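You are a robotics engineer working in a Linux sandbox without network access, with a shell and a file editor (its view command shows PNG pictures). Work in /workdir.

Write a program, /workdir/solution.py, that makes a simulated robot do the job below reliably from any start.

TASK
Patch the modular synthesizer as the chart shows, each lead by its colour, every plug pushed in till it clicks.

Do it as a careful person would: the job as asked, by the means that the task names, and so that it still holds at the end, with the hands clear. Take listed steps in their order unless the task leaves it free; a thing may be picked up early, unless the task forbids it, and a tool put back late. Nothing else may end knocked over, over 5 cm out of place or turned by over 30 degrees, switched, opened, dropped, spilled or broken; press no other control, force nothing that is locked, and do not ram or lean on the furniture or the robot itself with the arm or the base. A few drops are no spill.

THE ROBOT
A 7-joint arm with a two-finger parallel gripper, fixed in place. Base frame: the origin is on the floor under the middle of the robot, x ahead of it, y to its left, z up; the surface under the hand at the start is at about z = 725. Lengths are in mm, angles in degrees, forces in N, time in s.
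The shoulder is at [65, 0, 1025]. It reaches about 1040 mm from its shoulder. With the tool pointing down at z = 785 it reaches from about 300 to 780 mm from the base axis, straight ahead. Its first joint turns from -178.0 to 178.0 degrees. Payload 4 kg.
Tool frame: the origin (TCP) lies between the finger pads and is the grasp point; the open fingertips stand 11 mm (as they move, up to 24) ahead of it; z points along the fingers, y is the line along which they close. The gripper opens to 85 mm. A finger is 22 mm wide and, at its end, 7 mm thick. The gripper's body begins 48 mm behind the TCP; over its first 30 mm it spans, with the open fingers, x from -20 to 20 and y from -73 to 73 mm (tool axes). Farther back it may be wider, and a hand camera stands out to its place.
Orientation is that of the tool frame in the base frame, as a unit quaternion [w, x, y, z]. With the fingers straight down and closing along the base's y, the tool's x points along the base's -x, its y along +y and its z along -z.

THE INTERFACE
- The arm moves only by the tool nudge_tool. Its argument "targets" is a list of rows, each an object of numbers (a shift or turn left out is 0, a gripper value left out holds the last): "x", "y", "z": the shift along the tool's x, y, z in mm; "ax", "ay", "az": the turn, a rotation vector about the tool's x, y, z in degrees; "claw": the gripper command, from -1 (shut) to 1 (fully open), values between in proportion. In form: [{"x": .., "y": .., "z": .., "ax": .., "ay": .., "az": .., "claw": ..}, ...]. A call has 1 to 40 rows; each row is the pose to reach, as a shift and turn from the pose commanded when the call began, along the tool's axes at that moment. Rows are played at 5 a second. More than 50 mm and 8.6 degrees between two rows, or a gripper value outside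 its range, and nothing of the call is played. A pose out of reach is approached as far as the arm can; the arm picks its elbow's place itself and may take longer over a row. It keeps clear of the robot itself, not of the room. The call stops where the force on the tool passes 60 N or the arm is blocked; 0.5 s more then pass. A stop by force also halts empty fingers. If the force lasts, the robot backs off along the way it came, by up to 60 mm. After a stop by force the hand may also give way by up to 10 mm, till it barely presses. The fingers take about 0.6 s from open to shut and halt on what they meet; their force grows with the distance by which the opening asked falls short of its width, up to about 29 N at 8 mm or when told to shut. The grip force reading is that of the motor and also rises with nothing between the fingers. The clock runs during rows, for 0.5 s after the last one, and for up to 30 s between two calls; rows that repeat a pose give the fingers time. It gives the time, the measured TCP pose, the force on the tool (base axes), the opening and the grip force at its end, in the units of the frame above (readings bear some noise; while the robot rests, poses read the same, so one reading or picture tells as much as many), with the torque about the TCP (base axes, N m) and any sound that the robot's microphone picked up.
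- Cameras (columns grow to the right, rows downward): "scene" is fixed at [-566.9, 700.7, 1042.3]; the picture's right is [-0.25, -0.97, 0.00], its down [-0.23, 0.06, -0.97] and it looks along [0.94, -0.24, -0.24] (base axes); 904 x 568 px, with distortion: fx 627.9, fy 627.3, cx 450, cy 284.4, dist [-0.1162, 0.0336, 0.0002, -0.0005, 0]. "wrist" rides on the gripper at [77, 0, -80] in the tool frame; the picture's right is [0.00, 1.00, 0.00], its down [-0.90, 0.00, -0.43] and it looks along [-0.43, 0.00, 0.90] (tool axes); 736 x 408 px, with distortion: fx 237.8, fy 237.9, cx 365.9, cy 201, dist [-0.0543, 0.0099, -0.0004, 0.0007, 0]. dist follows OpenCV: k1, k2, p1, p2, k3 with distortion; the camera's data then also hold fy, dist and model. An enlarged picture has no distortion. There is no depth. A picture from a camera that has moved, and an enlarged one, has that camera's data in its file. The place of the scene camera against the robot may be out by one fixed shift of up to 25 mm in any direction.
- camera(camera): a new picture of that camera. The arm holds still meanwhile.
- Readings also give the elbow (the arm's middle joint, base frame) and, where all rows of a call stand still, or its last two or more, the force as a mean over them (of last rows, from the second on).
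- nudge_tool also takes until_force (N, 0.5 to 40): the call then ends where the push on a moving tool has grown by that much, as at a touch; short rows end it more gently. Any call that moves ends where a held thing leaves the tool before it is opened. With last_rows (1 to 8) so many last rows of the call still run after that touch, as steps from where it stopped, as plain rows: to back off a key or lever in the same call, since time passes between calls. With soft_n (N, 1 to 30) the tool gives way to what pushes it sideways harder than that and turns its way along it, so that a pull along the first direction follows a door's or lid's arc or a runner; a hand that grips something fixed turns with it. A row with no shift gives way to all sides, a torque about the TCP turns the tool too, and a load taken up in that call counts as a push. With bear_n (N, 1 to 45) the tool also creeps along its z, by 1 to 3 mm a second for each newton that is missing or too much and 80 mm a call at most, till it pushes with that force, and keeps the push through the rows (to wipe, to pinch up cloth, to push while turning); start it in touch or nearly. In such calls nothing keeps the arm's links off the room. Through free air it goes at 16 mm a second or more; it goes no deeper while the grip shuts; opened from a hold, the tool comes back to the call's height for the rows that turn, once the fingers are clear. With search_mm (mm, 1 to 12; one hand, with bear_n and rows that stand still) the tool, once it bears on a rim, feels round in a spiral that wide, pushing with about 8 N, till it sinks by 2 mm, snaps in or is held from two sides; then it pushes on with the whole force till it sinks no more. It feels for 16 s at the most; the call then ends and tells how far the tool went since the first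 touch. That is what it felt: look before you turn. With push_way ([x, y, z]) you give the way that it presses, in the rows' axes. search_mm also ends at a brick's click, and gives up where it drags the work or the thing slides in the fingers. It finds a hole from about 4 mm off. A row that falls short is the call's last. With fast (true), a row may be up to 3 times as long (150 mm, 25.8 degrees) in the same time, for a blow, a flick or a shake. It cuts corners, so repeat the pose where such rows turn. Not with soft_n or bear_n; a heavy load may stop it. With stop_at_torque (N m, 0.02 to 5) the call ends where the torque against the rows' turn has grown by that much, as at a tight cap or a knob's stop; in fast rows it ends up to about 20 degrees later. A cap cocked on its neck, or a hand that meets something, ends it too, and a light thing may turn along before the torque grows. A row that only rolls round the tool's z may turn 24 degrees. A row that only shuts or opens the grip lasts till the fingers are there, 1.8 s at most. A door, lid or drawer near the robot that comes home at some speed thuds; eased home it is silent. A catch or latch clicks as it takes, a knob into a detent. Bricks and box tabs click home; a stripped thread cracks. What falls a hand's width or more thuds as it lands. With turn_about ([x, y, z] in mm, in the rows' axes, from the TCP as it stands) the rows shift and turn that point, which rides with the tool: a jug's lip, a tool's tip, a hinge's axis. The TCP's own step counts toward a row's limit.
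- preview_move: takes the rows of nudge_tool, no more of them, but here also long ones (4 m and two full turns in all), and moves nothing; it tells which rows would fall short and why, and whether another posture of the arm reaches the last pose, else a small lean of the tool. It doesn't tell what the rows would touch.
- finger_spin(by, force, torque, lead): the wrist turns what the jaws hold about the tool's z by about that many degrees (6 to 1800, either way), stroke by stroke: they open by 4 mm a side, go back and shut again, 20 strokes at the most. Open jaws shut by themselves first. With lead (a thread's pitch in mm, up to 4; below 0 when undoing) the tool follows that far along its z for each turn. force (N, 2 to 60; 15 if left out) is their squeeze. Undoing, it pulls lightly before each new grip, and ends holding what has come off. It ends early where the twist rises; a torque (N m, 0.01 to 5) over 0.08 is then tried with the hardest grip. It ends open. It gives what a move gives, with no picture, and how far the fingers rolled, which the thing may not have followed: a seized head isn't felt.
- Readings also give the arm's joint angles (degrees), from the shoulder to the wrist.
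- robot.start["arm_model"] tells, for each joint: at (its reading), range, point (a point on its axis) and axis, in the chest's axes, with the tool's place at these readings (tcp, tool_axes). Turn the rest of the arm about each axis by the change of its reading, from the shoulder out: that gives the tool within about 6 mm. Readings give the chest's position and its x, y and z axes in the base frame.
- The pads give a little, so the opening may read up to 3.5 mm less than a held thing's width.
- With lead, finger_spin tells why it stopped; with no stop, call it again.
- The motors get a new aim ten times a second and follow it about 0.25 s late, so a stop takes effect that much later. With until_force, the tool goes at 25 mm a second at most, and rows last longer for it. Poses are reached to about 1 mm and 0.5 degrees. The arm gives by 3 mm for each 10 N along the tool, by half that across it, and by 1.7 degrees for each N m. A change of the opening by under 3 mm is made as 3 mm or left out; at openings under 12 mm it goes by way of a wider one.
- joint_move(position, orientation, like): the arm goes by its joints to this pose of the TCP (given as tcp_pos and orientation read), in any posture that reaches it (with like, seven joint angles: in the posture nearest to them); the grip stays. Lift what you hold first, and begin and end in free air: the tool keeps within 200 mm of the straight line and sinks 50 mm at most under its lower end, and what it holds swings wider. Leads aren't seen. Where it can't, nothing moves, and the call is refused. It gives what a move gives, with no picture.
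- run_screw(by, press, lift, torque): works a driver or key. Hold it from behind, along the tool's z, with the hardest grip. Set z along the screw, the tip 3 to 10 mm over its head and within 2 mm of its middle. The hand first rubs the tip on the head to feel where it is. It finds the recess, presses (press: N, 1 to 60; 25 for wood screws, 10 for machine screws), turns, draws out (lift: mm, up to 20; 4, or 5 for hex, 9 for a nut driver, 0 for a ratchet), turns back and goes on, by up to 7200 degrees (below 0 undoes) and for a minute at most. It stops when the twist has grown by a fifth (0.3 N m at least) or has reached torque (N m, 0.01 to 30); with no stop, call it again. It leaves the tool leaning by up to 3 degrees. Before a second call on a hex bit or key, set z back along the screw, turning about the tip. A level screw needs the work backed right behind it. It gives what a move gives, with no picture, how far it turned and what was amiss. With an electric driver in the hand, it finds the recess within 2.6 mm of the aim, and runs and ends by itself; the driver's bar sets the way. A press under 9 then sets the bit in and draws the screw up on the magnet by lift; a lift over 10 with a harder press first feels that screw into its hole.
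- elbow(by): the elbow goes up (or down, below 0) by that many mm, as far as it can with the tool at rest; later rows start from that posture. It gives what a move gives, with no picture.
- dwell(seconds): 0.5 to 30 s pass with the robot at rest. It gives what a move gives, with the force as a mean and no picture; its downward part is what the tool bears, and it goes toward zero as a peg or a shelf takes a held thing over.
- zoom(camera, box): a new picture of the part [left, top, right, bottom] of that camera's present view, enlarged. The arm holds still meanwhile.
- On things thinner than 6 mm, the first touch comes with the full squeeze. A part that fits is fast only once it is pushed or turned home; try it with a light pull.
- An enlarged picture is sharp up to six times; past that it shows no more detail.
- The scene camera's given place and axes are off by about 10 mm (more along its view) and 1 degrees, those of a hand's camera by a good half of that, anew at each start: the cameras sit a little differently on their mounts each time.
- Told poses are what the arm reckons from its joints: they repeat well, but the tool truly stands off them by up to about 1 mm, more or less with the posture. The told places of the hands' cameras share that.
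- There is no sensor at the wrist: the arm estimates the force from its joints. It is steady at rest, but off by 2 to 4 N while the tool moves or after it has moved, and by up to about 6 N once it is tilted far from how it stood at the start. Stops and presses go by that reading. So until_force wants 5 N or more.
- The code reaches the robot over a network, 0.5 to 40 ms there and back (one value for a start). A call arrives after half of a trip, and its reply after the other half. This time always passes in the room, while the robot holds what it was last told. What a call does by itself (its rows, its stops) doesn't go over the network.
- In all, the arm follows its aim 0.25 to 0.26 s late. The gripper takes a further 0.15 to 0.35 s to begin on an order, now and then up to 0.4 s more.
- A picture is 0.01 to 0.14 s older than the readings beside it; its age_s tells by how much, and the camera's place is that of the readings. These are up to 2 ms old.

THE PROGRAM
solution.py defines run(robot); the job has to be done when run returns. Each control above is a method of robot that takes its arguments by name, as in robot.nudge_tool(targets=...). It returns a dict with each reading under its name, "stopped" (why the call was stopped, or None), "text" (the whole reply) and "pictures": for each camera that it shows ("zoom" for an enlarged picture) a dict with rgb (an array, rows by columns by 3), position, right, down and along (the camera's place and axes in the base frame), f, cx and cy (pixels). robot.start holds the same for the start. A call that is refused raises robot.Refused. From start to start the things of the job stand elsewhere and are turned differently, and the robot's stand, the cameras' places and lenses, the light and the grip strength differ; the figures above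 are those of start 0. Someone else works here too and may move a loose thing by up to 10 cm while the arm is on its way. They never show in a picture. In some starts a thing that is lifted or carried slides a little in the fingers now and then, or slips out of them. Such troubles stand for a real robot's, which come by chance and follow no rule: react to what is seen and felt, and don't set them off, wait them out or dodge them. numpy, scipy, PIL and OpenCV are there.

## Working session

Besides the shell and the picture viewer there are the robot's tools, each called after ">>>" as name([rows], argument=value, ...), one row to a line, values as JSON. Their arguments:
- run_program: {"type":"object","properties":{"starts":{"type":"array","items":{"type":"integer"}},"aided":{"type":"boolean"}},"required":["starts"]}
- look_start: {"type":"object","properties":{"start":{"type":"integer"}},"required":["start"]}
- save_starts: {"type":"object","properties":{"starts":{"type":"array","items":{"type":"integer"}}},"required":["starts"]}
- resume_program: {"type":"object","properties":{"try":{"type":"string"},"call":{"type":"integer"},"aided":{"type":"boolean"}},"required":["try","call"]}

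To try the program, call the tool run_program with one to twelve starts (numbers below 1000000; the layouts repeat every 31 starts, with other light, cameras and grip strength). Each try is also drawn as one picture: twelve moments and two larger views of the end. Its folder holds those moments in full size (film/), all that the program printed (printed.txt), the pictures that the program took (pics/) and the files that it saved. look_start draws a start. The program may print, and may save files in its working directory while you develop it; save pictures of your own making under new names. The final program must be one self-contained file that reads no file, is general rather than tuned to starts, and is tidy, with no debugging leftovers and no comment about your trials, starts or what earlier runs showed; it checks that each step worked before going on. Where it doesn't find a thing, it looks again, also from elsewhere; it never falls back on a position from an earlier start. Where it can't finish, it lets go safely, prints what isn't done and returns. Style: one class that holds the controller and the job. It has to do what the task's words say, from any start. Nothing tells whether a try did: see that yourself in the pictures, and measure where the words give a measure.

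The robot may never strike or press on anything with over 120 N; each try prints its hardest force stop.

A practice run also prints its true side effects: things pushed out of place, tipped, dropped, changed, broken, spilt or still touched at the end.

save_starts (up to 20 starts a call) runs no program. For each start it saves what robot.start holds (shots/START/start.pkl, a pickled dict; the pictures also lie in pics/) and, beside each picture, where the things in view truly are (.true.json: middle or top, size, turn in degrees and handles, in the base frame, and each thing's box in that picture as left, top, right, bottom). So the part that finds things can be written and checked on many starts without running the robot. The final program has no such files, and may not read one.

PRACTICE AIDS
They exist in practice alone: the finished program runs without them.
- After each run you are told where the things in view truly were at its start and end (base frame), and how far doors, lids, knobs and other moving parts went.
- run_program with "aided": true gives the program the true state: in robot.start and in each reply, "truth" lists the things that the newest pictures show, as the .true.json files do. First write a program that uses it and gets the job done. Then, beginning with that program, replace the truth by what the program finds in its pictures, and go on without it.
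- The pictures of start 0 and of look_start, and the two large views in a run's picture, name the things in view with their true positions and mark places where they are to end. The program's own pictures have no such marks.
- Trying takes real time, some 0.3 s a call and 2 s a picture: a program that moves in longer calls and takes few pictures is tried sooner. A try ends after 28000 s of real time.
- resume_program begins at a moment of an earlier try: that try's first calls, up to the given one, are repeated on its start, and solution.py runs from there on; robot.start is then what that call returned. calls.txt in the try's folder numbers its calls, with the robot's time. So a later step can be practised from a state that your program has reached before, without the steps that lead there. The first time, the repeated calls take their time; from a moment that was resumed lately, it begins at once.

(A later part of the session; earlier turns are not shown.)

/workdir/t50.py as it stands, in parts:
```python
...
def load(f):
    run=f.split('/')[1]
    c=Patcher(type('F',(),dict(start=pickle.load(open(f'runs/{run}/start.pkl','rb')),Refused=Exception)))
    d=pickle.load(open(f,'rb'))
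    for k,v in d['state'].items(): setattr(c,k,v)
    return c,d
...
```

```bash
cd /workdir; sed -n 1900,2297p core.py
```

```text
        return None

    def fit_held(self, view, colour, middle, way, y):
        """Where a picture shows the plug that was last at this place between the pads, which close along y.

        Gives its middle, its way, and how well it shows. If it shows well nowhere, it is left where it was.
        """
        across = unit(np.cross(y, way))
        tinted = None if colour == 'white' else colour

        def likeness(middles, ways, gap):
            """Edges across the plug count extra, as the pads' edges run along it wherever it is."""
            edges, parts = self.edge_match(view, middles, ways, gap)
            return (self.plug_match(view, tinted, middles, ways, gap) + 0.1 * edges[:, parts == POINT].mean(1)
                    + 0.4 * np.minimum(edges[:, parts == INNER].mean(1), 0.15))

        def merit(fit):
            return fit[2] + likeness(fit[0][None], fit[1][None], 0.8)[0]

        best = kept = self.trace_plug(view, middle, way, [0.3 * way, 0.2 * across, 0.4 * y], [0.008 * across, 0.01 * y])
        highest = merit(kept) + 0.12
        near = np.arange(-9, 12.1, 0.75), np.arange(-36, 55, 3), [0], [-0.6, 0, 0.6], [0]
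        deep = np.arange(-12, 12.1, 1.), np.arange(-32, 49, 4), [0], [0], np.arange(-12, 12.1, 2.)
        skewed = np.arange(-20, 12.1, 1.), np.arange(-40, 81, 4), [-18, -13, -8, -4, 0, 4, 8, 13, 18], [0], [0]
        for ranges, gap, skewing in ((near, 0.8, 0.02), (deep, 0.8, 0.02), (skewed, 1., 0.05)):
            slide, tilt, skew, side, depth = (a.reshape(-1, 1) for a in np.meshgrid(*ranges))
            ways = unit(np.cos(np.radians(tilt)) * way + np.sin(np.radians(tilt)) * across + np.radians(skew) * y)
            middles = middle - 6 * way + (6 + slide) * ways + side * y + depth * across
            score = likeness(middles, ways, gap)
            score -= 0.04 * np.sqrt((np.abs(slide) + np.abs(depth)) / 3 + np.abs(tilt) / 8.6)[:, 0]
            for _ in range(3):
                k = score.argmax()
                aside = unit(np.cross(y, ways[k]))
                fit = self.trace_plug(view, middles[k], ways[k], [2 * ways[k], 1.2 * aside, 0.6 * y],
                                      [0.08 * aside, skewing * y])
                value = merit(fit) - 0.002 * between(fit[1], way) - 0.006 * abs(depth[k, 0])
                if value > highest:
                    best, highest = fit, value
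                score[norm(middles + TIP * ways - middles[k] - TIP * ways[k]) < 3] = -np.inf
            if best[2] > 0.6 and merit(best) > 1.25:
                break
        return best if best[2] > 0.5 else kept

    def look_at_held(self, colour, held):
        """The hold as a picture shows it (the plug's middle and way, and how well it shows), and the picture."""
        p, r = self.pose()
        view = self.close_up(p + r @ (held[0] + 3 * held[1]), 58)
        middle, way, match = self.fit_held(view, colour, p + r @ held[0], r @ held[1], r[:, 1])
        now = r.T @ (middle - p), r.T @ way, match
        self.note('held', match, 'tip', now[0] + TIP * now[1], 'angle', np.degrees(np.arctan2(now[1][0], now[1][2])), np.degrees(now[1][1]), 'was', held[0] + TIP * held[1], np.degrees(np.arctan2(held[1][0], held[1][2])))
        self.show('held_' + colour, view, [(match, middle, way)])
        return now, view

    # ---- Plugging in

    def fit_for_jack(self, held):
        """Whether the plug stands far enough and straight enough out of the fingers to be plugged in."""
        middle, way = held[:2]
        straight = between(way, UP) < 52 and way[0] > 0 and abs(way[1]) < 0.17
        return self.holds() and straight and middle[2] + TIP * way[2] > 37

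    def tip_place(self, held, jack):
        """Where the held plug's tip is, from the jack, in the panel's axes."""
        p, r = self.pose()
        return (p + r @ (held[0] + TIP * held[1]) - self.on_panel(JACKS[jack])) @ panel_axes(self.yaw)

    def lined_up(self, held, target):
        """The pose that stands the held plug square to the panel with its tip at target."""
        n = self.normal()
        return self.holding(held, target + TIP * n, frame(-n, np.cross(self.aim[1][:, 1], -n)))

    def hole_in(self, view, jack):
        """Where a picture shows the jack, on the panel, or None."""
        rings = self.find_rings(view, 5, [jack], 0.55)
        return self.onto_panel(view, rays(view, rings[jack])[0]) if rings else None

    def onto_panel(self, view, ray):
        return view['eye'] + ray * ((self.origin - view['eye']) @ self.normal()) / (ray @ self.normal())

    def enter(self, colour, jack, held):
        """Sets the held plug's pin into the jack and pushes. Tells whether it is in, and gives the hold."""
        n, hole = self.normal(), self.on_panel(JACKS[jack])
        aim = np.zeros(3)
        if not self.glide(self.lined_up(held, hole + 50 * n), step=18):
            return False, held
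        self.move(self.lined_up(held, hole + 12 * n), step=5, settle=1, until_force=12)
        for count, (lengthwise, sideways) in enumerate(((1.5, 0), (-3, 0), (1.5, 1.5), (0, -3), (0, 0))):
            if not self.holds():
                break
            held, view = self.look_at_held(colour, held)
            if not self.fit_for_jack(held) or (held[2] < 0.45 and count >= 2):
                break
            seen, self.aim = self.hole_in(view, jack), self.pose()
            if seen is not None and not aim.any():
                aim = (seen - hole) * max(0.7, 1 - 0.6 / norm(seen - hole))
            place = self.tip_place(held, jack) - aim @ panel_axes(self.yaw)
            if norm(place[:2]) > 0.7 or place[2] > 16:
                self.move(self.lined_up(held, hole + aim + 8 * n), step=4, settle=1, until_force=12)
            self.note('above', self.tip_place(held, jack), seen is not None, aim @ panel_axes(self.yaw), self.force() @ panel_axes(self.yaw))
            if self.tip_place(held, jack)[2] > 16:
                break
            self.move(self.lined_up(held, hole + aim - 9 * n), step=2.5, settle=1, until_force=8)
            self.note('touch', self.tip_place(held, jack), self.force() @ panel_axes(self.yaw), self.reading.get('heard'))
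            firm = self.tip_place(held, jack)[2] < -3 and self.push(held, jack, 20)
            if self.clicked:
                return True, held
            held, view = self.look_at_held(colour, held)
            height = self.tip_place(held, jack)[2]
            self.note('stands', firm, height)
            if firm and (height < -5.5 or held[2] < 0.45):
                return True, held
            seen = self.hole_in(view, jack)
            p, r = self.pose()
            tip = p + r @ (held[0] + TIP * held[1])
            if seen is not None and held[2] > 0.45 and abs(height) < 5.5:
                miss = self.onto_panel(view, tip - view['eye']) - seen
                aim = tip - height * n - hole - miss
                self.note('missed by', miss @ panel_axes(self.yaw))
            else:
                aim = aim + lengthwise * np.cross(n, r[:, 1]) + sideways * r[:, 1]
            self.move((p + (10 - min(height, 0)) * n, r), step=5, settle=1)
        return False, held

    def push(self, held, jack, most):
        """Pushes the plug on, twisting it to and fro, till it is firm after its click, or slides, or won't give.

        Tells whether it clicked or stood firm against the push.
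        """
        n, hole, hardest = self.normal(), self.on_panel(JACKS[jack]), 0
        along = self.aim[1][:, 2]
        onward = -n + 0.4 * (along - n * (along @ n))
        for shift in [-n * (self.tip_place(held, jack)[2] + DETENT) + 3.5 * onward] + [2.5 * onward] * 6:
            p, r = self.aim[0] + shift, self.aim[1]
            twists, clicked = [turn(np.radians(angle) * n) for angle in (5, -5, 0)], self.clicked
            self.move(*[(hole + twist @ (p - hole), twist @ r) for twist in twists], step=3, swing=5, settle=1)
            self.note('push', self.tip_place(held, jack), self.force() @ panel_axes(self.yaw), self.reading.get('heard'))
            hardest, depth = max(hardest, self.force() @ n), -self.tip_place(held, jack)[2]
            self.home = clicked and self.force() @ n > 10 and depth < SEATED + 1.5
            if self.home or hardest > most or depth > SEATED + 1:
                break
        self.move(self.pose(), step=3)
        return self.clicked or hardest > 12

    def press_home(self, jack, grips=4):
        """Grips a plug that stands in its jack afresh, by its barrel or behind that, and pushes till it is home.

        Tells whether a plug does stand there.
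        """
        for angle, behind, most in ((20, 0, 24), (8, 11, 32), (25, -2, 26), (8, 13, 38))[:grips]:
            if self.home:
                break
            self.fingers(OPEN)
            middle, way = self.in_hand(30)
            swing = turn([0, np.radians(angle - 30), 0])
            held = [0, 0, 20] + swing @ (middle + behind * way - [0, 0, 20]), swing @ way
            astride = self.lined_up(held, self.on_panel(JACKS[jack] - DETENT * UP))
            if self.move(astride, step=5, settle=1, until_force=16):
                opening = self.fingers(0)
                self.note('regripped in jack', angle, behind, opening)
                if behind == 0 and opening < 9 and not self.clicked:
                    return False
                if 3.5 < opening < 13.5:
                    self.push(held, jack, most)
        return True

    def go_over_jack(self, jacks, held, avoid=()):
        """Carries the hand to over one of the jacks; gives the seating, or None. Leans near avoid are costly."""
        seatings = [(s['cost'] + self.jack_cost(jack, jacks, self.aim[0])
                     + sum(40 * (between(s['r'][:, 1], other) < 35) for other in avoid), s)
                    for jack in jacks for s in self.seatings(jack, held, self.aim[1], self.joints())[::2]]
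        for _, seating in cheapest(seatings, 12):
            onward, seat = self.way_to_jack(self.aim, self.joints(), seating), (seating['p'], seating['r'])
            q = self.can_follow(self.joints(), self.aim, onward and onward + [seat])
            if q is not None and self.travel(onward, 25, 7):
                self.among_cables = True
                self.raise_elbow()
                self.note('carry', seating['jack'], -seating['r'][:, 2] @ panel_axes(self.yaw), _, self.joints())
                if self.in_reach([seat]):
                    return seating
        return None

    def insert(self, colour, held):
        """Carries the held plug to one of the jacks and pushes it home. Gives the hold if it still has it, or None."""
        missed = []
        while len(missed) < 2 and self.fit_for_jack(held) and held[2] > 0.42:
            seating = self.go_over_jack(self.missing(colour), held, missed)
            if seating is None:
                break
            view = self.picture()
            self.show('over', view)
            if self.has_shifted(view):
                continue
            jack, self.clicked, self.home = seating['jack'], False, False
            entered, held = self.enter(colour, jack, held)
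            if entered:
                self.probe('entered', jack)  #dev
                if self.press_home(jack, 1 if self.clicked else 4):
                    self.plugged[jack], self.tried = colour, []
                    self.unclicked |= set() if self.clicked else {jack}
                self.probe('pressed', jack)  #dev
                self.note('INSERTED' if self.clicked else 'UNCLICKED', colour, jack, jack in self.plugged, self.joints(), self.reading['t'])
                return None
            self.note('NOT ENTERED', self.reading['opening'])
            self.misses, self.shaken = self.misses + 1, True
            self.shift(np.clip(80 - self.tip_place(held, jack)[2], 5, 80) * self.normal())
            if not self.holds():
                self.unsure = True
                return None
            missed.append(seating['r'][:, 1])
            held = self.look_at_held(colour, held)[0]
        return held

    # ---- The job

    def pick_up(self, colour):
        """Finds a loose plug of the colour and takes it. Gives the hold, or None."""
        doubtful = []
        if self.tether is not None and self.unlifted >= 2:
            self.haul(colour)
        for plugs in self.find_plugs(colour):
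            costs = [min([plan[0] for plan in self.direct_plans(plug, self.joints())] + [170])
                     + 100 * self.covered(plug) for plug in plugs]
            self.note('costs', costs, [self.covered(plug) for plug in plugs])
            for plug in (plugs[k] for k in np.argsort(costs)):
                if plug['flat'] or self.confirm(plug):
                    return self.take(plug)
                untried = all(norm(plug['middle'] - middle) > 25 for middle, _ in self.tried)
                if untried and (plug['match'] > 0.6 or self.unlifted > 3):
                    doubtful.append(plug)
        if doubtful:
            return self.take(max(doubtful, key=lambda plug: plug['match']))
        self.unlifted += 1
        return None

    def plug_in(self, colour):
        """Makes one attempt to put a loose plug of the colour into a jack that the chart gives it."""
        twin = [jack for jack in self.patch[colour] if jack in self.plugged]
        self.tether, self.slack = self.on_panel(JACKS[twin[0]] + 35 * UP) if twin else None, TETHER
        self.note('=====', colour, self.missing(colour), self.reading['t'])
        held = self.pick_up(colour)
        self.unlifted = 0 if held else self.unlifted + 1
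        for regrips in range(4):
            held = held and self.insert(colour, held)
            if held is None or self.reading['opening'] < 1:
                break
            if regrips == 3 or self.misses >= 2:
                self.lay_down(colour, held)
                break
            held = self.regrip(colour, held)
        self.tether, self.misses, self.uneven = None, 0, []
        self.withdraw()
        self.show('scene', None)

    def seat_match(self, view, jack, colour, places):
        """How well a picture shows a plug in the jack, at each of these places from where it is when fully in."""
        middles = self.on_panel(JACKS[jack] + (TIP - SEATED) * UP + places)
        ways = np.tile(-self.normal(), (len(places), 1))
        edges, parts = self.edge_match(view, middles, ways, 0.7)
        match = edges[:, ~np.isin(parts, (METAL, POINT))].mean(1)
        if colour == 'white':
            return match
        return 0.45 * match + 0.55 * self.colour_match(view, colour, middles, ways, 0.7)

    def aligned(self, view):
        """The view with its eye shifted so that it fits the plugs on the panel, if there are enough to go by."""
        if len(self.plugged) < 4:
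            return view
        ticks = np.arange(-2, 2.1, 0.25)
        shifts = np.array(list(product(ticks, ticks, [0])))
        match = sum(self.seat_match(view, jack, colour, shifts) for jack, colour in self.plugged.items())
        return dict(view, eye=view['eye'] - panel_axes(self.yaw) @ shifts[match.argmax()])

    def judge_seat(self, jack, colour, views, popped):
        """Notes whether the pictures show a plug in the jack, whether it is past its catch, and whether fully in."""
        heights, ticks = np.linspace(0, SEATED - DETENT, 27), (-0.5, 0, 0.5)
        places = np.array([(u, v, height) for height, u, v in product(heights, ticks, ticks)])
        match = np.array([self.seat_match(view, jack, colour, places).reshape(len(heights), -1) for view in views])
        by_height = np.maximum(match, 0).mean(0).max(1)
        shows = np.sort(match[:, ::13].max(2), 0)[-2:].mean(0).max()
        suspect = popped or jack in self.unclicked
        short = by_height[heights > 3].max() > by_height[heights <= 3].max() + (0 if suspect else 0.025)
        self.note('seat', jack, colour, shows, heights[by_height.argmax()], by_height.max() - by_height[0], short, jack in self.plugged)
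        if shows > 0.38:
            self.plugged[jack] = colour
        elif shows < (0.19 if suspect else 0.12):
            self.plugged.pop(jack, None)
        if jack in self.plugged and short and shows > 0.19:
            self.unclicked.add(jack)
        elif jack not in self.plugged or jack in self.pushed_again:
            self.unclicked.discard(jack)
        if jack in self.plugged and heights[by_height.argmax()] > 1.1 and by_height.max() > by_height[0] + 0.015:
            self.proud.add(jack)

    def inspect(self):
        """Looks at the panel from several sides; notes which plugs are in, and which of them aren't fully in."""
        views, popped = [], self.popped
        self.popped, self.unsure, self.proud = False, False, set()
        self.follow_panel()
        for towards in np.array([(0, .1, 1), (-.8, -.3, 1), (0, -1.3, 1), (.8, -.3, 1)]) @ level_axes(self.yaw).T:
            self.look_at(self.origin, 270, lambda t, r: 2 * between(t, towards), tilts=(0, 18, 34, 48))
            views.append(self.aligned(self.close_up(self.origin + 10 * UP, 185)))
            self.show('inspect', views[-1])
        for colour, jacks in self.patch.items():
            for jack in jacks:
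                self.judge_seat(jack, colour, views, popped)

    def push_again(self, jack):
        """Goes back to a plug that isn't fully in its jack, and presses it home."""
        colour, held, stands = self.plugged.pop(jack), self.in_hand(25), True
        self.clicked, self.home = jack not in self.unclicked, False
        self.note('REPAIR', colour, jack, self.clicked, self.reading['t'])
        self.pushed_again.append(jack)
        self.proud.discard(jack)
        above = self.on_panel(JACKS[jack] + 50 * UP)
        if self.go_over_jack([jack], held) and self.glide(self.lined_up(held, above), step=18):
            self.probe('before repair', jack)  #dev
            stands = self.press_home(jack, 1 if self.clicked else 2 * self.pushed_again.count(jack))
            self.probe('repaired', jack)  #dev
        if stands:
            self.plugged[jack] = colour
        if self.clicked or not stands:
            self.unclicked.discard(jack)
        self.withdraw()
        self.show('scene', None)

    def missing(self, colour):
        return [jack for jack in self.patch[colour] if jack not in self.plugged]

    def turn_of(self, colour):
        """Leads that lie in front of the panel go first, before other leads hang over them."""
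        places = [(*self.table_place(place), like) for like, place in self.loose.get(colour, [])[:2]]
        return min((abs(u) + 0.5 * v + 500 * max(0.5 - like, 0) for u, v, _, like in places), default=np.inf)

    def patch_all(self):
        """Plugs in what is missing and checks the panel, till a check finds nothing amiss or the time is up."""
        attempts, last, checked = dict.fromkeys(self.patch, 0), None, False
        while self.reading['t'] < TIME_LIMIT:
            waiting = [colour for colour in attempts if self.missing(colour)]
            doubtful = [jack for jack in sorted(self.unclicked | self.proud)
                        if self.pushed_again.count(jack) < (3 if jack in self.unclicked else 2)]
            if self.popped or self.unsure or not (waiting or checked):
                self.inspect()
                checked = True
            elif self.shaken:
                self.follow_panel()
            elif waiting:
                colour = min(waiting,
                             key=lambda c: (attempts[c] // 8, len(self.missing(c)), c != last, self.turn_of(c)))
                self.tried, self.unlifted = (self.tried[-7:], self.unlifted) if colour == last else ([], 0)
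                self.plug_in(colour)
                attempts[colour], last, checked = attempts[colour] + 1, colour, False
                self.unsure |= attempts[colour] % 8 == 6
                if not self.plugged and sum(attempts.values()) % 5 == 0 and not self.find_synthesizer():
                    break
            elif doubtful:
                self.push_again(doubtful[0])
                checked = False
            else:
                break

    def let_go(self):
        """Sets down whatever the fingers hold, and draws the hand clear."""
        self.aim, self.tether, self.unsure = self.pose(), None, True
        if self.opening <= HOLDING:
            self.among_cables = True
            self.lower()
        self.withdraw()

    def run(self):
        self.fingers(OPEN)
        if not self.find_synthesizer():
            print('Nothing is patched: the synthesizer was not found.')
            return
        if not self.read_chart():
            print('Nothing is patched: the chart could not be read.')
            return
        for u, v in ((240, -30), (0, -130), (-240, -30)):
            self.look_at(self.on_table([u, v, 0]), 330)
            self.survey()
        for _ in range(3):
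            try:
                self.patch_all()
                break
            except self.robot.Refused as error:
                print(f'The robot refused a call: {error}')
                self.let_go()
        self.look_at(self.origin, 430, tilts=(0, 18))
        self.report()

    def report(self):
        faults = [f'the {colour} lead is not in the jack at column {jack[0] + 1}, row {jack[1] + 1}'
                  for colour in self.patch for jack in self.missing(colour)]
        faults += [f'the plug at column {column + 1}, row {row + 1} has not clicked' for column, row in self.unclicked]
        print('Not done: ' + '; '.join(faults) + '.' if faults else f'All {len(self.plugged)} plugs are in.')


def run(robot):
    Patcher(robot).run()
```

```bash
cd /workdir; sed -n 1,480p core.py
```

```text
"""Patches a modular synthesizer as its chart shows. Lengths are in mm, forces in N."""
from itertools import product

import cv2
import numpy as np
from scipy.optimize import least_squares
from scipy.spatial.transform import Rotation

UP = np.array([0., 0., 1.])

# The arm: its joints' axes when it stands upright, and the elbow's swings that plans allow.
JOINT_AXES = np.array([(0, 0, 1), (0, 1, 0), (0, 0, -1), (0, 1, 0), (0, 0, -1), (0, 1, 0), (0, 0, -1)], float)
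SWIVELS = np.radians(np.arange(-24, 25, 6.))
# The mast beside the arm: the top of its post, and the underside of its head.
MAST_TOP, MAST_HEAD = np.array([-35., 152., 1200.]), np.array([-50., 135., 1440.])

# The synthesizer. Its axes: u to the right, v to the back, and up (on the panel: out of the panel).
SLOPE = np.radians(20)
PANEL_OVER_TABLE = 56.
TABLE_HEIGHT = 725.
JACKS = {(c, r): np.array([50 * (c - 2.5), 40. * (1 - r), 0.])
         for c in range(6) for r in range(3) if (c, r) != (0, 2)}
KNOBS = np.array([[50 * (c - 2.5), 68., 6.] for c in range(6)])

# Where the panel is measured from: toward u and v for each unit up, the hand's turn, and the distance.
SIGHTINGS = ((0, -.3, 0, 260), (.6, -.2, 0, 220), (0, -.7, 45, 220), (0, -.3, 90, 260), (0, -.5, 135, 240),
             (0, -.3, 180, 260), (-.6, -.2, 180, 220), (0, 0, 180, 300), (.3, -.6, 120, 240), (-.3, -.5, 30, 280))

# The chart draws the same jacks on a board that leans behind the synthesizer.
CHART_SPOTS = np.array([(55. * (c - 2.5), 72 + 43. * (2 - r), 0.) for c, r in JACKS])
CHART_SIZE = 212., 305.
CHART_SIGHTINGS = (0, -.7, 370), (-.3, -.6, 400), (.3, -.6, 400), (0, -.4, 340), (0, -1, 300), (0, -.3, 430)

# A plug, measured from the middle of its barrel toward its tip. Rims are (place, radius).
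TIP = 26.
SEATED, DETENT = 14., 7.5
BARREL = np.array([(12, 4.5), (10, 6), (-11, 6), (-12, 5.2)])
PIN = np.array([(TIP, 0.8), (TIP - 2, 1.75)])
SIDE, FRONT, REAR, METAL, POINT, INNER = range(6)
PART_WEIGHTS = np.array([0.7, 1., 1., 1., 1.4, 0.8])
FLANKS = ([(t, 6, SIDE) for t in (-9.5, -6, -2.5, 1, 3.5, 6, 8.5)] + [(t, 1.75, METAL) for t in (17, 19.5, 22)]
          + [(t, 4 + 0.12 * (t + 12), REAR) for t in (-15.5, -18, -20.5)])
CURVES = ((BARREL, (-50, -35, -20, -10, 10, 20, 35, 50), FRONT), (BARREL, (120, 138, -120, -138), REAR),
          (PIN, (-60, -30, 0, 30, 60), POINT))
STEPS = (-11.5, 5.7, (-45, -22, 0, 22, 45)), (-22, 2.8, (-30, 0, 30))
HUES = {'red': (3, 11), 'orange': (24, 10), 'yellow': (47, 13), 'green': (130, 32), 'blue': (219, 20),
        'purple': (268, 27)}

# What it costs to take a plug at these angles from behind: the steeper, the lower the hand leans over the panel.
STEEPNESS = {30: 0, 35: 4, 40: 14, 45: 28}
# Angles of grasps that only serve to lay a plug down anew; below 0 the hand camera is on the cable's side.
FROM_ABOVE = 45, 60, 75, 90, 105, 120, -60, -75, -105
# Openings of the fingers.
OPEN, CAGE, HOLDING = 22., 12.8, 12.
# A cable's length, how far a plug is carried from its plugged twin, and how high no plugged cable hangs on the hand.
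CABLE, TETHER, CLEAR_HEIGHT = 400., 300., 265.
# The robot's time after which no new attempt is begun.
TIME_LIMIT = 4500.


def unit(v):
    v = np.asarray(v, float)
    return v / np.maximum(np.linalg.norm(v, axis=-1, keepdims=True), 1e-9)


def norm(v):
    return np.linalg.norm(v, axis=-1)


def between(a, b):
    return np.degrees(np.arccos(np.clip(np.sum(unit(a) * unit(b), -1), -1, 1)))


def direction(tilt, around):
    """Unit vectors that lean from z by tilt, toward the heading around."""
    return np.column_stack([np.sin(tilt) * np.cos(around), np.sin(tilt) * np.sin(around), np.cos(tilt)])


def turn(vector):
    return Rotation.from_rotvec(vector).as_matrix()


def rotvec(matrix):
    return Rotation.from_matrix(matrix).as_rotvec()


def about_z(angle):
    c, s, o = np.cos(angle), np.sin(angle), np.zeros_like(angle)
    return np.stack([c, -s, o, s, c, o, o, o, o + 1], -1).reshape(np.shape(angle) + (3, 3))


def about_y(angle):
    c, s, o = np.cos(angle), np.sin(angle), np.zeros_like(angle)
    return np.stack([c, o, s, o, o + 1, o, -s, o, c], -1).reshape(np.shape(angle) + (3, 3))


def frame(z, x):
    """Axes with this z, and x as near as can be to the given one."""
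    z, x = np.broadcast_arrays(unit(z), x)
    x = unit(x - z * np.sum(x * z, -1, keepdims=True))
    return np.stack([x, np.cross(z, x), z], -1)


def level_axes(yaw):
    back = np.array([np.cos(yaw), np.sin(yaw), 0.])
    return np.column_stack([np.cross(back, UP), back, UP])


def panel_axes(yaw):
    return level_axes(yaw) @ turn([SLOPE, 0, 0])


def project(view, points):
    v = (points - view['eye']) @ view['axes']
    depth = np.maximum(v[..., 2], 1)
    x, y = v[..., 0] / depth, v[..., 1] / depth
    if 'dist' in view:
        k1, k2, p1, p2, k3 = view['dist']
        r = np.minimum(x * x + y * y, 6)
        s = 1 + r * (k1 + r * (k2 + r * k3))
        x, y = (x * s + 2 * p1 * x * y + p2 * (r + 2 * x * x),
                y * s + p1 * (r + 2 * y * y) + 2 * p2 * x * y)
    return np.stack([view['cx'] + view['f'] * x, view['cy'] + view.get('fy', view['f']) * y], -1)


def rays(view, pixels):
    """The lines of sight through pixels, each as long as a unit of depth."""
    matrix = np.array([[view['f'], 0, view['cx']], [0, view.get('fy', view['f']), view['cy']], [0, 0, 1.]])
    flat = cv2.undistortPoints(np.array(pixels, float).reshape(-1, 1, 2), matrix,
                               np.array(view.get('dist', np.zeros(5)), float))[:, 0]
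    return np.column_stack([flat, np.ones(len(flat))]) @ view['axes'].T


def sample(image, view, points, outside=0.):
    uv = project(view, points).astype(np.float32)
    shape = uv.shape[:-1]
    count = int(np.prod(shape))
    width = min(count, 1024)
    flat = np.resize(uv.reshape(-1, 2), (-(-count // width), width, 2))
    values = cv2.remap(image, flat, None, cv2.INTER_LINEAR, borderValue=(outside,) * 4)
    return values.reshape((-1,) + image.shape[2:])[:count].reshape(shape + image.shape[2:])


def sheet(origin, a, b, along_a, along_b):
    return origin + along_a[None, :, None] * a + along_b[:, None, None] * b


def disc(size):
    return cv2.getStructuringElement(cv2.MORPH_ELLIPSE, (size, size))


def cheapest(options, count=None):
    """The first so many of the options, each of which begins with its cost, in the order of their costs."""
    return sorted(options, key=lambda option: option[0])[:count]


def summit(values, k):
    """Where the values, which are highest at index k, have their top."""
    a, b, c = values[k - 1:k + 2]
    return k + np.clip(0.5 * (a - c) / (a - 2 * b + c - 1e-9), -1, 1)


def fingertip(opening):
    """How far the fingertips stand ahead of the TCP."""
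    return 24 - 57 * (1 - np.sqrt(1 - ((opening / 2 - 6.2) / 57) ** 2))


def hand_boxes(opening):
    """The hand as boxes in the tool's axes: [box, low or high corner, axis]."""
    h, t = opening / 2, fingertip(opening)
    paired = [((-11, h, t - 38), (11, h + 7, t)), ((-8, h + 7, t - 45), (8, h + 14, t - 16))]
    return np.array(paired + [((a[0], -b[1], a[2]), (b[0], -a[1], b[2])) for a, b in paired] + [
        ((-20, -h - 33, t - 65), (20, h + 33, t - 42)), ((-20, -h - 48, t - 80), (20, h + 48, t - 65)),
        ((-20, -70, -100), (20, 70, t - 80)), ((-36, -40, -160), (36, 40, -92)), ((-36, -36, -335), (36, 36, -160)),
        ((20, -15, -110), (94, 15, -79)), ((-53, -18, -115), (-29, 18, -80)), ((32, -48, -157), (75, 48, -135))], float)


def hand_points(opening):
    """Points along the edges of the hand's boxes."""
    points = []
    for low, high in hand_boxes(opening):
        step = 12 + 0.2 * max(-high[2], 0)
        ticks = [np.linspace(a, b, 1 + int(np.ceil((b - a) / step))) for a, b in zip(low, high)]
        grid = np.stack(np.meshgrid(*ticks), -1).reshape(-1, 3)
        points.append(grid[(np.isclose(grid, low) | np.isclose(grid, high)).sum(1) >= 2])
    return np.vstack(points)


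def box_distance(offsets):
    """Distance from a convex solid, given the distances from its faces along the last axis."""
    return norm(np.maximum(offsets, 0)) + np.minimum(offsets.max(-1), 0)


class Patcher:
    def __init__(self, robot):
        self.robot = robot
        self.reading = robot.start
        self.aim = self.pose()
        self.opening = robot.start['opening']
        model = robot.start['arm_model']
        points = np.array(model['point']) @ np.array(robot.start['chest axes']) + robot.start['chest position']
        self.joint_range = np.array(model['range'])
        self.shoulder = np.r_[points[0, :2], points[1, 2]]
        self.links = norm(np.diff([points[1], points[3], points[5], self.aim[0]], axis=0))
        self.flange = np.eye(3)
        self.flange = self.tool_axes(np.array(model['at'])).T @ self.aim[1]
        self.mount_error = np.zeros(6)
        wrist = self.make_view(robot.start['pictures']['wrist'])
        self.lens = {k: wrist[k] for k in ('f', 'fy', 'cx', 'cy', 'dist') if k in wrist}
        self.size = np.array(wrist['rgb'].shape[1::-1], float)
        p, r = self.aim
        self.told_mount = r.T @ (wrist['eye'] - p), r.T @ wrist['axes']
        self.origin = self.yaw = self.face = self.bench = None
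        self.chart = np.array([0., 150., 0., np.radians(63)])
        self.patch = {}
        self.plugged = {}
        self.unclicked, self.proud, self.pushed_again = set(), set(), []
        self.loose, self.uneven = {}, []
        self.overview = self.tether = None
        self.tried, self.misses, self.unlifted = [], 0, 0
        self.trail, self.snags, self.slack = [], 0, TETHER
        self.clicked = self.home = self.popped = self.shaken = self.unsure = self.among_cables = False

    def note(self, *words):  #dev
        pass  #dev

    def probe(self, name, jack):  #dev
        pass  #dev

    def show(self, name, view, plugs=(), marks=(), dots=()):  #dev
        pass  #dev

    # ---- The arm

    def ask(self, control, **arguments):
        """Calls a control of the robot, and notes a plug's click or its popping out."""
        reply = getattr(self.robot, control)(**arguments)
        heard = str(reply.get('heard'))
        if heard != 'None': self.note('HEARD', heard)
        self.clicked |= 'snap' in heard or 'click' in heard
        self.popped |= 'pop' in heard
        return reply

    def command(self, control, **arguments):
        """Calls a control that moves the robot, and keeps its readings."""
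        self.reading = self.ask(control, **arguments)
        if self.reading['stopped']:
            self.aim = self.pose()

    def pose(self):
        w, x, y, z = self.reading['orientation']
        return np.array(self.reading['tcp_pos'], float), Rotation.from_quat([x, y, z, w]).as_matrix()

    def joints(self):
        return np.array(self.reading['joint angles'], float)

    def force(self):
        return np.array(self.reading['wrist_force'], float)

    def tool_axes(self, q):
        q = np.radians(q)
        return (about_z(q[..., 0]) @ about_y(q[..., 1]) @ about_z(-q[..., 2]) @ about_y(q[..., 3])
                @ about_z(-q[..., 4]) @ about_y(q[..., 5]) @ about_z(-q[..., 6]) @ self.flange)

    def skeleton(self, q):
        """A point on each joint's axis and then the TCP; the joints' axes; and the tool's axes."""
        points, axes, r = [self.shoulder], [], np.eye(3)
        for angle, axis, length in zip(np.radians(q), JOINT_AXES, np.insert(self.links, (0, 0, 1, 2), 0)):
            axes.append(r @ axis)
            r = r @ cv2.Rodrigues(angle * axis)[0]
            points.append(points[-1] + length * r[:, 2])
        return np.array(points), np.array(axes), r @ self.flange

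    def arm_room(self, elbow, wrist, tcp):
        """How clear the elbow, the forearm and the hand are of the wall, the mast and the arm's own foot."""
        def from_post(point, end, side=1):
            return np.hypot(norm((point - end)[..., :2]), np.maximum(side * (point[..., 2] - end[2]), 0))

        rooms = [self.wall_distance(elbow) - 80, self.wall_distance(wrist) - 57, from_post(elbow, MAST_HEAD, -1) - 112,
                 from_post((wrist + 2 * tcp) / 3, self.shoulder) - 130]
        rooms += [from_post(point, MAST_TOP) - 85 for point in ((elbow + 2 * wrist) / 3, wrist, (wrist + tcp) / 2, tcp)]
        return np.min(np.broadcast_arrays(*rooms), 0)

    def droop(self, points):
        """How far the elbow of a skeleton stands under the highest place it could swing to."""
        line, out = unit(points[5] - points[0]), points[3] - points[0]
        out = out - line * (out @ line)
        return norm(out) * norm(line[:2]) - out[2]

    def postures(self, p, r):
        """For each pose, the joint angles of the postures that reach it, and how cramped each of them is."""
        a, b, c = self.links
        reach = (p - c * r[..., 2] - self.shoulder)[:, None]
        span, line = norm(reach), unit(reach)
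        bend = np.arccos(np.clip((span ** 2 - a * a - b * b) / (2 * a * b), -1, 1))
        lift = np.arctan2(b * np.sin(bend), a + b * np.cos(bend))[..., None]
        high = unit(UP - line * line[..., 2:])
        out = np.cos(SWIVELS)[:, None] * high + np.sin(SWIVELS)[:, None] * np.cross(line, high)
        upper, hinge = np.cos(lift) * line + np.sin(lift) * out, np.cross(out, line)
        q1, q2 = np.arctan2(upper[..., 1], upper[..., 0]), np.arccos(np.clip(upper[..., 2], -1, 1))
        behind = np.cos(q1 - np.arctan2(line[..., 1], line[..., 0])) < -0.3
        q1, q2 = np.where(behind, q1 - np.pi * np.sign(q1), q1), np.where(behind, -q2, q2)
        axes = about_z(q1) @ about_y(q2)
        q3 = np.arctan2(np.sum(hinge * axes[..., 0], -1), np.sum(hinge * axes[..., 1], -1))
        q4 = bend + 0 * q3
        rest = np.swapaxes(axes @ about_z(-q3) @ about_y(q4), -1, -2) @ (r @ self.flange.T)[:, None]
        q = np.degrees(np.concatenate([np.stack([
            q1, q2, q3, q4, -np.arctan2(side * rest[..., 1, 2], side * rest[..., 0, 2]),
            side * np.arccos(np.clip(rest[..., 2, 2], -1, 1)),
            -np.arctan2(side * rest[..., 2, 1], -side * rest[..., 2, 0])], -1) for side in (1, -1)], 1))
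        room = (self.joint_room(q) * [1, 2, 1, 3, .6, 2, .7]).min(-1)
        clear = self.arm_room(self.shoulder + a * upper, self.shoulder + reach, p[:, None])
        room = np.minimum(room, np.tile(clear, 2) / 2)
        return q, np.where(room < 3, np.inf, np.maximum(30 - room, 0) + 0.05 * np.abs(q[..., [4, 6]]).sum(-1)
                           + 0.5 * np.abs(np.degrees(np.tile(SWIVELS, 2))))

    def posture(self, p, r, near):
        """For each pose, the best posture to go to from the joint angles near, and its cost."""
        q, cost = self.postures(p, r)
        cost = cost + 0.08 * norm((q - near) * [1, 1, 1, 1, 1, 1, 0.7])
        best = cost.argmin(1)
        return q[np.arange(len(q)), best], cost.min(1)

    @staticmethod
    def rows(start, poses, step=40., swing=8.):
        """Poses along straight lines from start through the given ones."""
        out = []
        p0, r0 = start
        for p, r in poses:
            w = rotvec(r0.T @ r)
            n = int(np.ceil(max(1, norm(p - p0) / step, np.degrees(norm(w)) / swing) - 1e-6))
            out += [(p0 + (p - p0) * i / n, r0 @ turn(w * i / n)) for i in range(1, n + 1)]
            p0, r0 = p, r
        return out

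    def joint_room(self, q):
        return np.minimum(q - self.joint_range[:, 0], self.joint_range[:, 1] - q)

    def step_toward(self, q, pose):
        """The shortest step of the joints toward a pose, the step that swings the elbow up, and the way still to go."""
        points, axes, tool = self.skeleton(q)
        jacobian = np.vstack([np.cross(axes, points[7] - points[:7]).T, 300 * axes.T])
        error = np.r_[pose[0] - points[7], 300 * rotvec(pose[1] @ tool.T)]
        step = np.degrees(jacobian.T @ np.linalg.solve(jacobian @ jacobian.T + 25 * np.eye(6), error))
        free = np.linalg.svd(jacobian)[2][-1]
        swing = 7 * free * np.sign(free[1] * np.cross(axes[1], points[3] - points[0])[2])
        return step * min(1, 17 / (np.abs(step).max() + 1e-9)), swing, norm(error)

    def raised(self, q, sag):
        """The joint angles with the elbow swung up, if it hangs by more than sag, and how far it rises.

        It goes only as far as keeps the joints well off their limits and the arm clear.
        """
        points, _, tool = self.skeleton(q)
        higher, least = q, np.minimum(self.joint_room(q) - 2, [30, 10, 30, 3, 30, 12, 35])
        for _ in range(30 * (self.droop(points) > sag)):
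            onward = higher + sum(self.step_toward(higher, (points[7], tool))[:2])
            now, then = self.skeleton(higher)[0], self.skeleton(onward)[0]
            if (self.droop(now) < 8 or np.any(self.joint_room(onward) < least)
                    or self.arm_room(*then[3::2]) < min(self.arm_room(*now[3::2]) - 2, 8)):
                break
            higher = onward
        rise = self.skeleton(higher)[0][3, 2] - points[3, 2]
        return (higher, rise) if rise > 15 else (q, 0)

    def rehearse(self, q, rows, raising=True):
        """Plays rows on a model of the arm, which takes the shortest steps of its joints.

        Gives the last joint angles and the number of rows till the elbow wants raising or, with the upper arm upright,
        watching. Gives None if the arm can't follow.
        """
        pauses, lowest, upright = [0], min(-25, q[1] - 1), False
        least, margins = min(self.arm_room(*self.skeleton(q)[0][3::2]) - 5, 0), np.minimum(self.joint_room(q) - 1, 2)
        for k, pose in enumerate(rows):
            if raising and (k == 0 or pauses[-1] + 4 <= k < len(rows) - 2):
                q, rise = self.raised(q, 50 if k else 35)
                pauses += [k] * bool(k and (rise or upright))
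            upright |= abs(q[1]) < 12
            for _ in range(5):
                step, _, error = self.step_toward(q, pose)
                if error < 3:
                    break
                q = q + step
            if (error > 8 or q[1] < lowest or np.any(self.joint_room(q) < margins)
                    or self.arm_room(*self.skeleton(q)[0][3::2]) < least):
                return None
        return q, (pauses + [len(rows)])[1]

    def can_follow(self, q, start, path, raising=True):
        """The joint angles at the end of a path, or None if there is no path or the arm can't follow it."""
        rehearsal = path and self.rehearse(q, self.rows(start, path), raising)
        return rehearsal[0] if rehearsal else None

    def relative(self, poses):
        """The poses as rows for the robot. Their turns run on steadily, also past half a turn."""
        (p0, r0), rows, swing = self.aim, [], np.zeros(3)
        for p, r in poses:
            w = rotvec(r0.T @ r)
            swing = min(w, w - 2 * np.pi * unit(w), key=lambda v: norm(v - swing))
            values = np.r_[r0.T @ (p - p0), np.degrees(swing)]
            rows.append(dict(zip(('x', 'y', 'z', 'ax', 'ay', 'az'), map(float, values))))
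        return rows

    def in_reach(self, poses):
        try:
            text = self.ask('preview_move', targets=self.relative(poses[::-1 - len(poses) // 40][::-1]))['text']
        except self.robot.Refused as refusal:
            self.note('preview refused', refusal)
            return False
        if 'fall short' in text: self.note('   preview', len(poses), text[:200])
        return 'fall short' not in text

    def move(self, *poses, step=40., swing=8., settle=0, **options):
        """Goes through the poses; tells whether the arm got to the last without being stopped."""
        path = self.rows(self.aim, poses, step, swing) + [poses[-1]] * settle
        for i in range(0, len(path), 21):
            part = path[i:i + 21]
            targets, self.aim = self.relative(part), part[-1]
            self.command('nudge_tool', targets=targets, **options)
            if self.reading['stopped'] or self.off(self.aim) > 30:
                self.note('   move ended', str(self.reading['stopped'])[:90], self.off(self.aim), self.force(), self.joints())
                self.aim = self.pose()
                return False
        return True

    def glide(self, *poses, step=40.):
        """Goes through the poses: among plugged cables slowly, and not past a place that holds the hand back twice."""
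        if not (self.among_cables and self.plugged):
            through = self.move(*poses, step=step, settle=1)
            self.shaken |= not through
            return through
        rows, k, stops = [self.aim] + self.rows(self.aim, poses, 10, 7.5), 0, []
        while not self.move(*rows[k + 1:], settle=1, until_force=8):
            stop = self.pose()
            snagged = len(stops) > 4 or any(self.off(before) < 18 for before in stops)
            stops.append(stop)
            k = max(k + int(np.argmin([self.off(row) for row in rows[k:]])) - 2, 0)
            self.note('HELD BACK', snagged, self.table_place(stop[0]), k, len(rows), self.reading['opening'], str(self.reading['stopped'])[:60])
            self.move(rows[k], step=10, settle=1, until_force=14)
            if snagged:
                self.show('snag', self.picture())
                self.show('scene', None)
                self.trail += rows[:k + 1]
                self.snags, self.shaken = self.snags + 1, True
                if self.tether is not None and norm(stop[0] - self.tether) > norm(rows[k][0] - self.tether) + 5:
                    self.slack = min(self.slack, norm(rows[k][0] - self.tether))
                return False
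        self.trail += rows
        return True

    def retrace(self):
        """Goes back the way that the hand came among the cables."""
        back, self.snags = self.trail[::-1], 0
        if back and (self.travel(back) or self.glide(back[-1])):
            self.trail = []

    def travel(self, path, step=40., swing=8.):
        """Follows a path, each leg checked beforehand, and raises the elbow between the legs.

        The legs are the shorter the nearer the elbow is to the wall, as the arm may swing it otherwise than its model.
        """
        rows = self.rows(self.aim, path, step, swing)
        while rows:
            self.raise_elbow()
            q = self.joints()
            rehearsal = self.snags < 3 and (self.rehearse(q, rows) or self.rehearse(q, rows, False))
            if not rehearsal:
                self.note('   rehearsal failed', len(rows), self.snags, self.joints())
                return False
            count = min(rehearsal[1], max(2, int(self.wall_distance(np.array(self.reading['elbow'])) / 35) - 1))
            leg, rows = rows[:count], rows[count:]
            if not (self.in_reach(leg) and self.glide(*leg)):
                return False
        self.aim = self.pose()
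        return True

    def shift(self, by):
        return self.glide((self.aim[0] + by, self.aim[1]), step=18)

    def off(self, pose):
```

```bash
cd /workdir; python - <<'P'
import json,glob
f=sorted(glob.glob('shots/0/**/*.true.json',recursive=True));print(f)
for x in f[:1]:
    d=json.load(open(x)); 
    d=d if isinstance(d,list) else d.get('things',d)
    for t in d: print(t)
P
cat exp.py | head -80; grep -n "def close_up" -A22 core.py; grep -n "def withdraw" -A30 core.py
```

```text
['shots/0/pics/000_scene.true.json', 'shots/0/pics/000_wrist.true.json']
{'name': 'patch lead', 'centre': [-40.0, 581.0, 728.0], 'corners': [[-100.0, 630.0, 727.0], [-115.0, 601.0, 727.0], [34.0, 527.0, 731.0], [50.0, 561.0, 731.0]], 'top_z': 731.0, 'box': [390, 406, 469, 501]}
{'name': 'patch plug', 'centre': [54.0, 517.0, 731.0], 'size': [12.0, 12.0, 48.0], 'yaw': 174.0, 'tilt': 90, 'foot_top_z': [725.0, 737.0], 'box': [464, 392, 477, 412]}
{'name': 'patch plug', 'centre': [70.0, 552.0, 731.0], 'size': [12.0, 12.0, 48.0], 'yaw': -129.0, 'tilt': 90, 'foot_top_z': [725.0, 737.0], 'box': [430, 389, 445, 409]}
{'name': 'patch lead', 'centre': [136.0, 780.0, 728.0], 'corners': [[81.0, 833.0, 727.0], [168.0, 694.0, 731.0], [200.0, 715.0, 731.0], [105.0, 848.0, 727.0]], 'top_z': 731.0, 'box': [164, 367, 308, 425]}
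{'name': 'patch plug', 'centre': [180.0, 676.0, 731.0], 'size': [12.0, 12.0, 48.0], 'yaw': 51.0, 'tilt': 90, 'foot_top_z': [725.0, 737.0], 'box': [305, 365, 337, 379]}
{'name': 'patch plug', 'centre': [212.0, 696.0, 731.0], 'size': [12.0, 12.0, 48.0], 'yaw': 85.0, 'tilt': 90, 'foot_top_z': [725.0, 737.0], 'box': [288, 358, 320, 371]}
{'name': 'patch lead', 'centre': [288.0, 158.0, 728.0], 'corners': [[231.0, 229.0, 731.0], [306.0, 84.0, 727.0], [332.0, 96.0, 727.0], [265.0, 246.0, 731.0]], 'top_z': 731.0, 'box': [603, 309, 678, 333]}
{'name': 'patch plug', 'centre': [221.0, 249.0, 731.0], 'size': [12.0, 12.0, 48.0], 'yaw': 176.0, 'tilt': 90, 'foot_top_z': [725.0, 737.0], 'box': [604, 330, 625, 341]}
{'name': 'patch plug', 'centre': [255.0, 266.0, 731.0], 'size': [12.0, 12.0, 48.0], 'yaw': -177.0, 'tilt': 90, 'foot_top_z': [725.0, 737.0], 'box': [583, 324, 604, 334]}
{'name': 'patch lead', 'centre': [-111.0, 497.0, 724.0], 'corners': [[-186.0, 521.0, 717.0], [-189.0, 499.0, 710.0], [-27.0, 462.0, 731.0], [-21.0, 499.0, 731.0]], 'top_z': 731.0, 'box': [506, 426, 584, 553]}
{'name': 'patch plug', 'centre': [-5.0, 458.0, 731.0], 'size': [12.0, 12.0, 48.0], 'yaw': -100.0, 'tilt': 90, 'foot_top_z': [723.0, 739.0], 'box': [533, 407, 548, 430]}
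{'name': 'patch plug', 'centre': [1.0, 495.0, 731.0], 'size': [12.0, 12.0, 48.0], 'yaw': -100.0, 'tilt': 90, 'foot_top_z': [723.0, 739.0], 'box': [498, 408, 512, 432]}
{'name': 'patch lead', 'centre': [527.0, 227.0, 728.0], 'corners': [[471.0, 300.0, 731.0], [547.0, 152.0, 727.0], [575.0, 162.0, 727.0], [506.0, 316.0, 731.0]], 'top_z': 731.0, 'box': [553, 279, 579, 289]}
{'name': 'patch lead', 'centre': [54.0, 694.0, 728.0], 'corners': [[-2.0, 748.0, 727.0], [93.0, 611.0, 731.0], [123.0, 634.0, 731.0], [19.0, 762.0, 727.0]], 'top_z': 731.0, 'box': [240, 385, 383, 454]}
{'name': 'patch plug', 'centre': [106.0, 594.0, 731.0], 'size': [12.0, 12.0, 48.0], 'yaw': 58.0, 'tilt': 90, 'foot_top_z': [725.0, 737.0], 'box': [380, 382, 411, 398]}
{'name': 'patch plug', 'centre': [136.0, 616.0, 731.0], 'size': [12.0, 12.0, 48.0], 'yaw': 58.0, 'tilt': 90, 'foot_top_z': [725.0, 737.0], 'box': [357, 374, 388, 389]}
from devrun import *
def retake(c,colour,angles):
    c.withdraw(); c.tried=[]
    keep=core.FROM_ABOVE; core.FROM_ABOVE=angles
    dp=c.direct_plans; c.direct_plans=lambda *a,**k: []
    held=c.pick_up(colour)
    del c.direct_plans; core.FROM_ABOVE=keep
    return held
def pivot(c,colour,held,opening,last=29):
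    c.note('#### pivot',opening)
    if not c.lay_down(colour,held,True): return
    p,r=c.pose(); plug=c.as_laid(colour,held,(p,r)); way=plug['way']
    c.fingers(opening); c.note('light',c.reading['opening'],c.reading['finger_force'],c.reading['t'])
    c.aim=c.pose(); held=c.look_at_held(colour,held)[0]
    a0=np.degrees(np.arctan2(np.sin(np.arccos(r[:,2]@way)),r[:,2]@way))
    corner=p+r@[-11,0,24]; corner[2]=c.on_table([0,0,.8])[2]
    angles=np.linspace(a0,last,int((a0-last)/5)+2)[1:]
    poses=[]
    for a in angles:
        R=c.holding(c.in_hand(a),corner,frame(way,UP))[1]; P=corner-R@[-11,0,24]
        P[2]+=max(0,corner[2]-(P+R@[11,0,24])[2]); poses.append((P,R))
    for i in range(0,len(poses),4):
        c.move(*poses[i:i+4],settle=1,until_force=16); c.note('pitched',angles[:i+4][-1],c.force(),c.reading['opening'])
        held=c.look_at_held(colour,held)[0]
    c.fingers(0); c.note('shut',c.reading['opening']); c.shift(50*UP)
    held=c.look_at_held(colour,held)[0]; c.note('RESULT',c.fit_for_jack(held))
    c.lay_down(colour,held)
def pivots(c,colour,tests):
    c.among_cables=True; c.opening=12; c.overview=pickle.load(open('/workdir/runs/019_start44/d/0075_survey_white.pkl','rb'))['view']
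    held=c.look_at_held(colour,c.in_hand(105))[0]
    for k,(angles,opening) in enumerate(tests):
        if k: held=retake(c,colour,angles)
        if held and c.holds(): pivot(c,colour,held,opening)
def attempts(c,colours,limit):
    t=c.reading['t']
    for colour in colours:
        while c.missing(colour) and c.reading['t']<t+limit:
            c.plug_in(colour)
def spoil(c,colour,mode,rng):
    twin=[j for j in c.patch[colour] if j in c.plugged][0]
    c.tether,c.slack=c.on_panel(JACKS[twin]+35*UP),TETHER
    c.note('=====',colour,c.missing(colour),c.reading['t'])
    held=c.pick_up(colour); ok=False
    if held:
        p,r=c.aim; way=r@held[1]; tu=c.table_place(c.tether); A=level_axes(c.yaw); opts=[]
        for du in (-130,-100,-70,70,100,130) if mode=='wall' else (-60,-20,20,60):
          for head in ([1,0,0],[-1,0,0]) if mode=='wall' else ([0,-1,0],[.7,-.7,0],[-.7,-.7,0]):
            if mode=='wall' and abs(tu[0]+du)>140: continue
            h=A@head; R=about_z(np.arctan2(np.cross(way,h)[2],way[:2]@h[:2]))@r
            for z in (20,30,40,50,60):
                m=c.on_table([tu[0]+du,-72 if mode=='wall' else tu[1]-290,z]); P=m-R@held[0]
                if c.room(P[None],R[None],OPEN)[0]>3:
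                    q,cost=c.posture(P[None],R[None],c.joints())
                    opts.append((cost[0]+z+c.brushing(P[None],R[None],OPEN)[0]+40*rng.random(),P,R,q[0])); break
        for cost,P,R,q in sorted(opts,key=lambda o:o[0])[:8]:
            path=np.isfinite(cost) and c.route(c.aim,c.joints(),(P,R),q,HOLDING)
            if path and c.can_follow(c.joints(),c.aim,path) is not None:
                ok=c.travel(path,25,7); break
        c.note('SPOILT',mode,ok,c.table_place(c.aim[0]))
    c.withdraw(); c.show('scene',None); c.tether=None; c.tried=[]; c.loose[colour]=[]
def hard(c):
    rng=np.random.default_rng(int(abs(sum(c.reading['tcp_pos']))*10))
    c.fingers(OPEN)
    if not(c.find_synthesizer() and c.read_chart()): return
    for u,v in ((240,-30),(0,-130),(-240,-30)):
        c.look_at(c.on_table([u,v,0]),330); c.survey()
    k=rng.integers(2)
    def go(colour,left):
        c.tried=[]; c.unlifted=0
        while len(c.missing(colour))>left and c.reading['t']<1000:
            if c.popped or c.unsure: c.inspect()
            elif c.shaken: c.follow_panel()
            else: c.tried=c.tried[-7:]; c.plug_in(colour)
    for colour in rng.permutation(list(c.patch)):
        colour=str(colour)
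        if c.reading['t']>720: break
        go(colour,1); k+=1
        if len(c.missing(colour))==1 and c.reading['t']<850: spoil(c,colour,('wall','edge')[k%2],rng); go(colour,0)

def short(c):
725:    def close_up(self, point, half_width):
726-        camera = self.camera_at(*self.pose())
727-        depth = max((point - camera['eye']) @ camera['axes'][:, 2], 30)
728-        half = self.size / 2 * np.clip(camera['f'] * half_width / depth / (self.size[0] / 2), 1 / 6, 0.9)
729-        middle = np.clip(project(camera, point), half, self.size - half)
730-        box = [int(round(v)) for v in np.r_[middle - half, middle + half]]
731-        return self.make_view(self.ask('zoom', camera='wrist', box=box)['pictures']['zoom'])
732-
733-    def look_at(self, target, distance, liking=None, tilts=(0, 18, 34), above=14.):
734-        """Brings the hand camera to where it sees target, clear of the fingers.
735-
736-        liking gives a cost for the directions from the target to the camera and for the tool's axes.
737-        """
738-        tilt, around, roll = np.radians([(t, a, s) for t in tilts for a in range(0, 360, 45 if t else 360)
739-                                         for s in range(0, 360, 30)]).T
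740-        towards = direction(tilt, around) @ level_axes(self.yaw).T
741-        sight = frame(-towards, np.column_stack([np.cos(roll), np.sin(roll), 0 * roll]) @ level_axes(self.yaw).T)
742-        r = sight @ turn([-np.radians(above), 0, 0]) @ self.told_mount[1].T
743-        p = target + distance * towards - r @ self.told_mount[0]
744-        open_sight = self.clearance(target + towards[:, None] * np.linspace(25, 200, 15)[:, None]).min(1)
745-        cost = (0.2 * np.degrees(tilt) + 100 * (open_sight < 5) + 4 * np.clip(14 - open_sight, 0, 14)
746-                + 0.5 * self.over_cables(p, r, self.opening) + (liking(towards, r) if liking else 0))
747-        return self.go_to_best(p, r, cost)
668:    def withdraw(self):
669-        """Opens the fingers and draws the hand up from among the cables; if one of them holds it, by another way."""
670-        if not self.among_cables:
671-            return
672-        if abs(self.reading['opening'] - OPEN) > 3:
673-            self.fingers(OPEN)
674-        self.shift(30 * unit(0.3 * UP - self.aim[1][:, 2]))
675-        for paths in self.ways_out():
676-            for path in paths:
677-                self.trail, self.snags = [], 0
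678-                p, r = (np.array(part) for part in zip(self.aim, *self.rows(self.aim, path)))
679-                room = self.room(p, r, OPEN)
680-                if room.min() > min(room[0] - 1, 5) and self.travel(path):
681-                    self.among_cables = False
682-                    return
683-                snagged = self.snags
684-                self.retrace()
685-                if snagged:
686-                    break
687-        self.note('NO WAY OUT')
688-        self.among_cables, self.shaken, self.snags = False, True, 0
689-        p, r = self.aim
690-        self.move((p + UP * max(CLEAR_HEIGHT - self.table_place(p)[2], 0), r), step=10, until_force=25)
691-
692-    def unwind(self):
693-        """Brings the empty hand high up and the arm into an easy posture."""
694-        self.note('UNWIND', self.joints())
695-        self.shift(UP * np.clip(330 - self.table_place(self.aim[0])[2], 0, 250))
696-        heading = unit((self.origin - self.shoulder) * [1, 1, 0])
697-        for side in (1, -1):
698-            p = self.shoulder * [1, 1, 0] + 430 * heading + UP * (self.on_table([0, 0, 400])[2])
```

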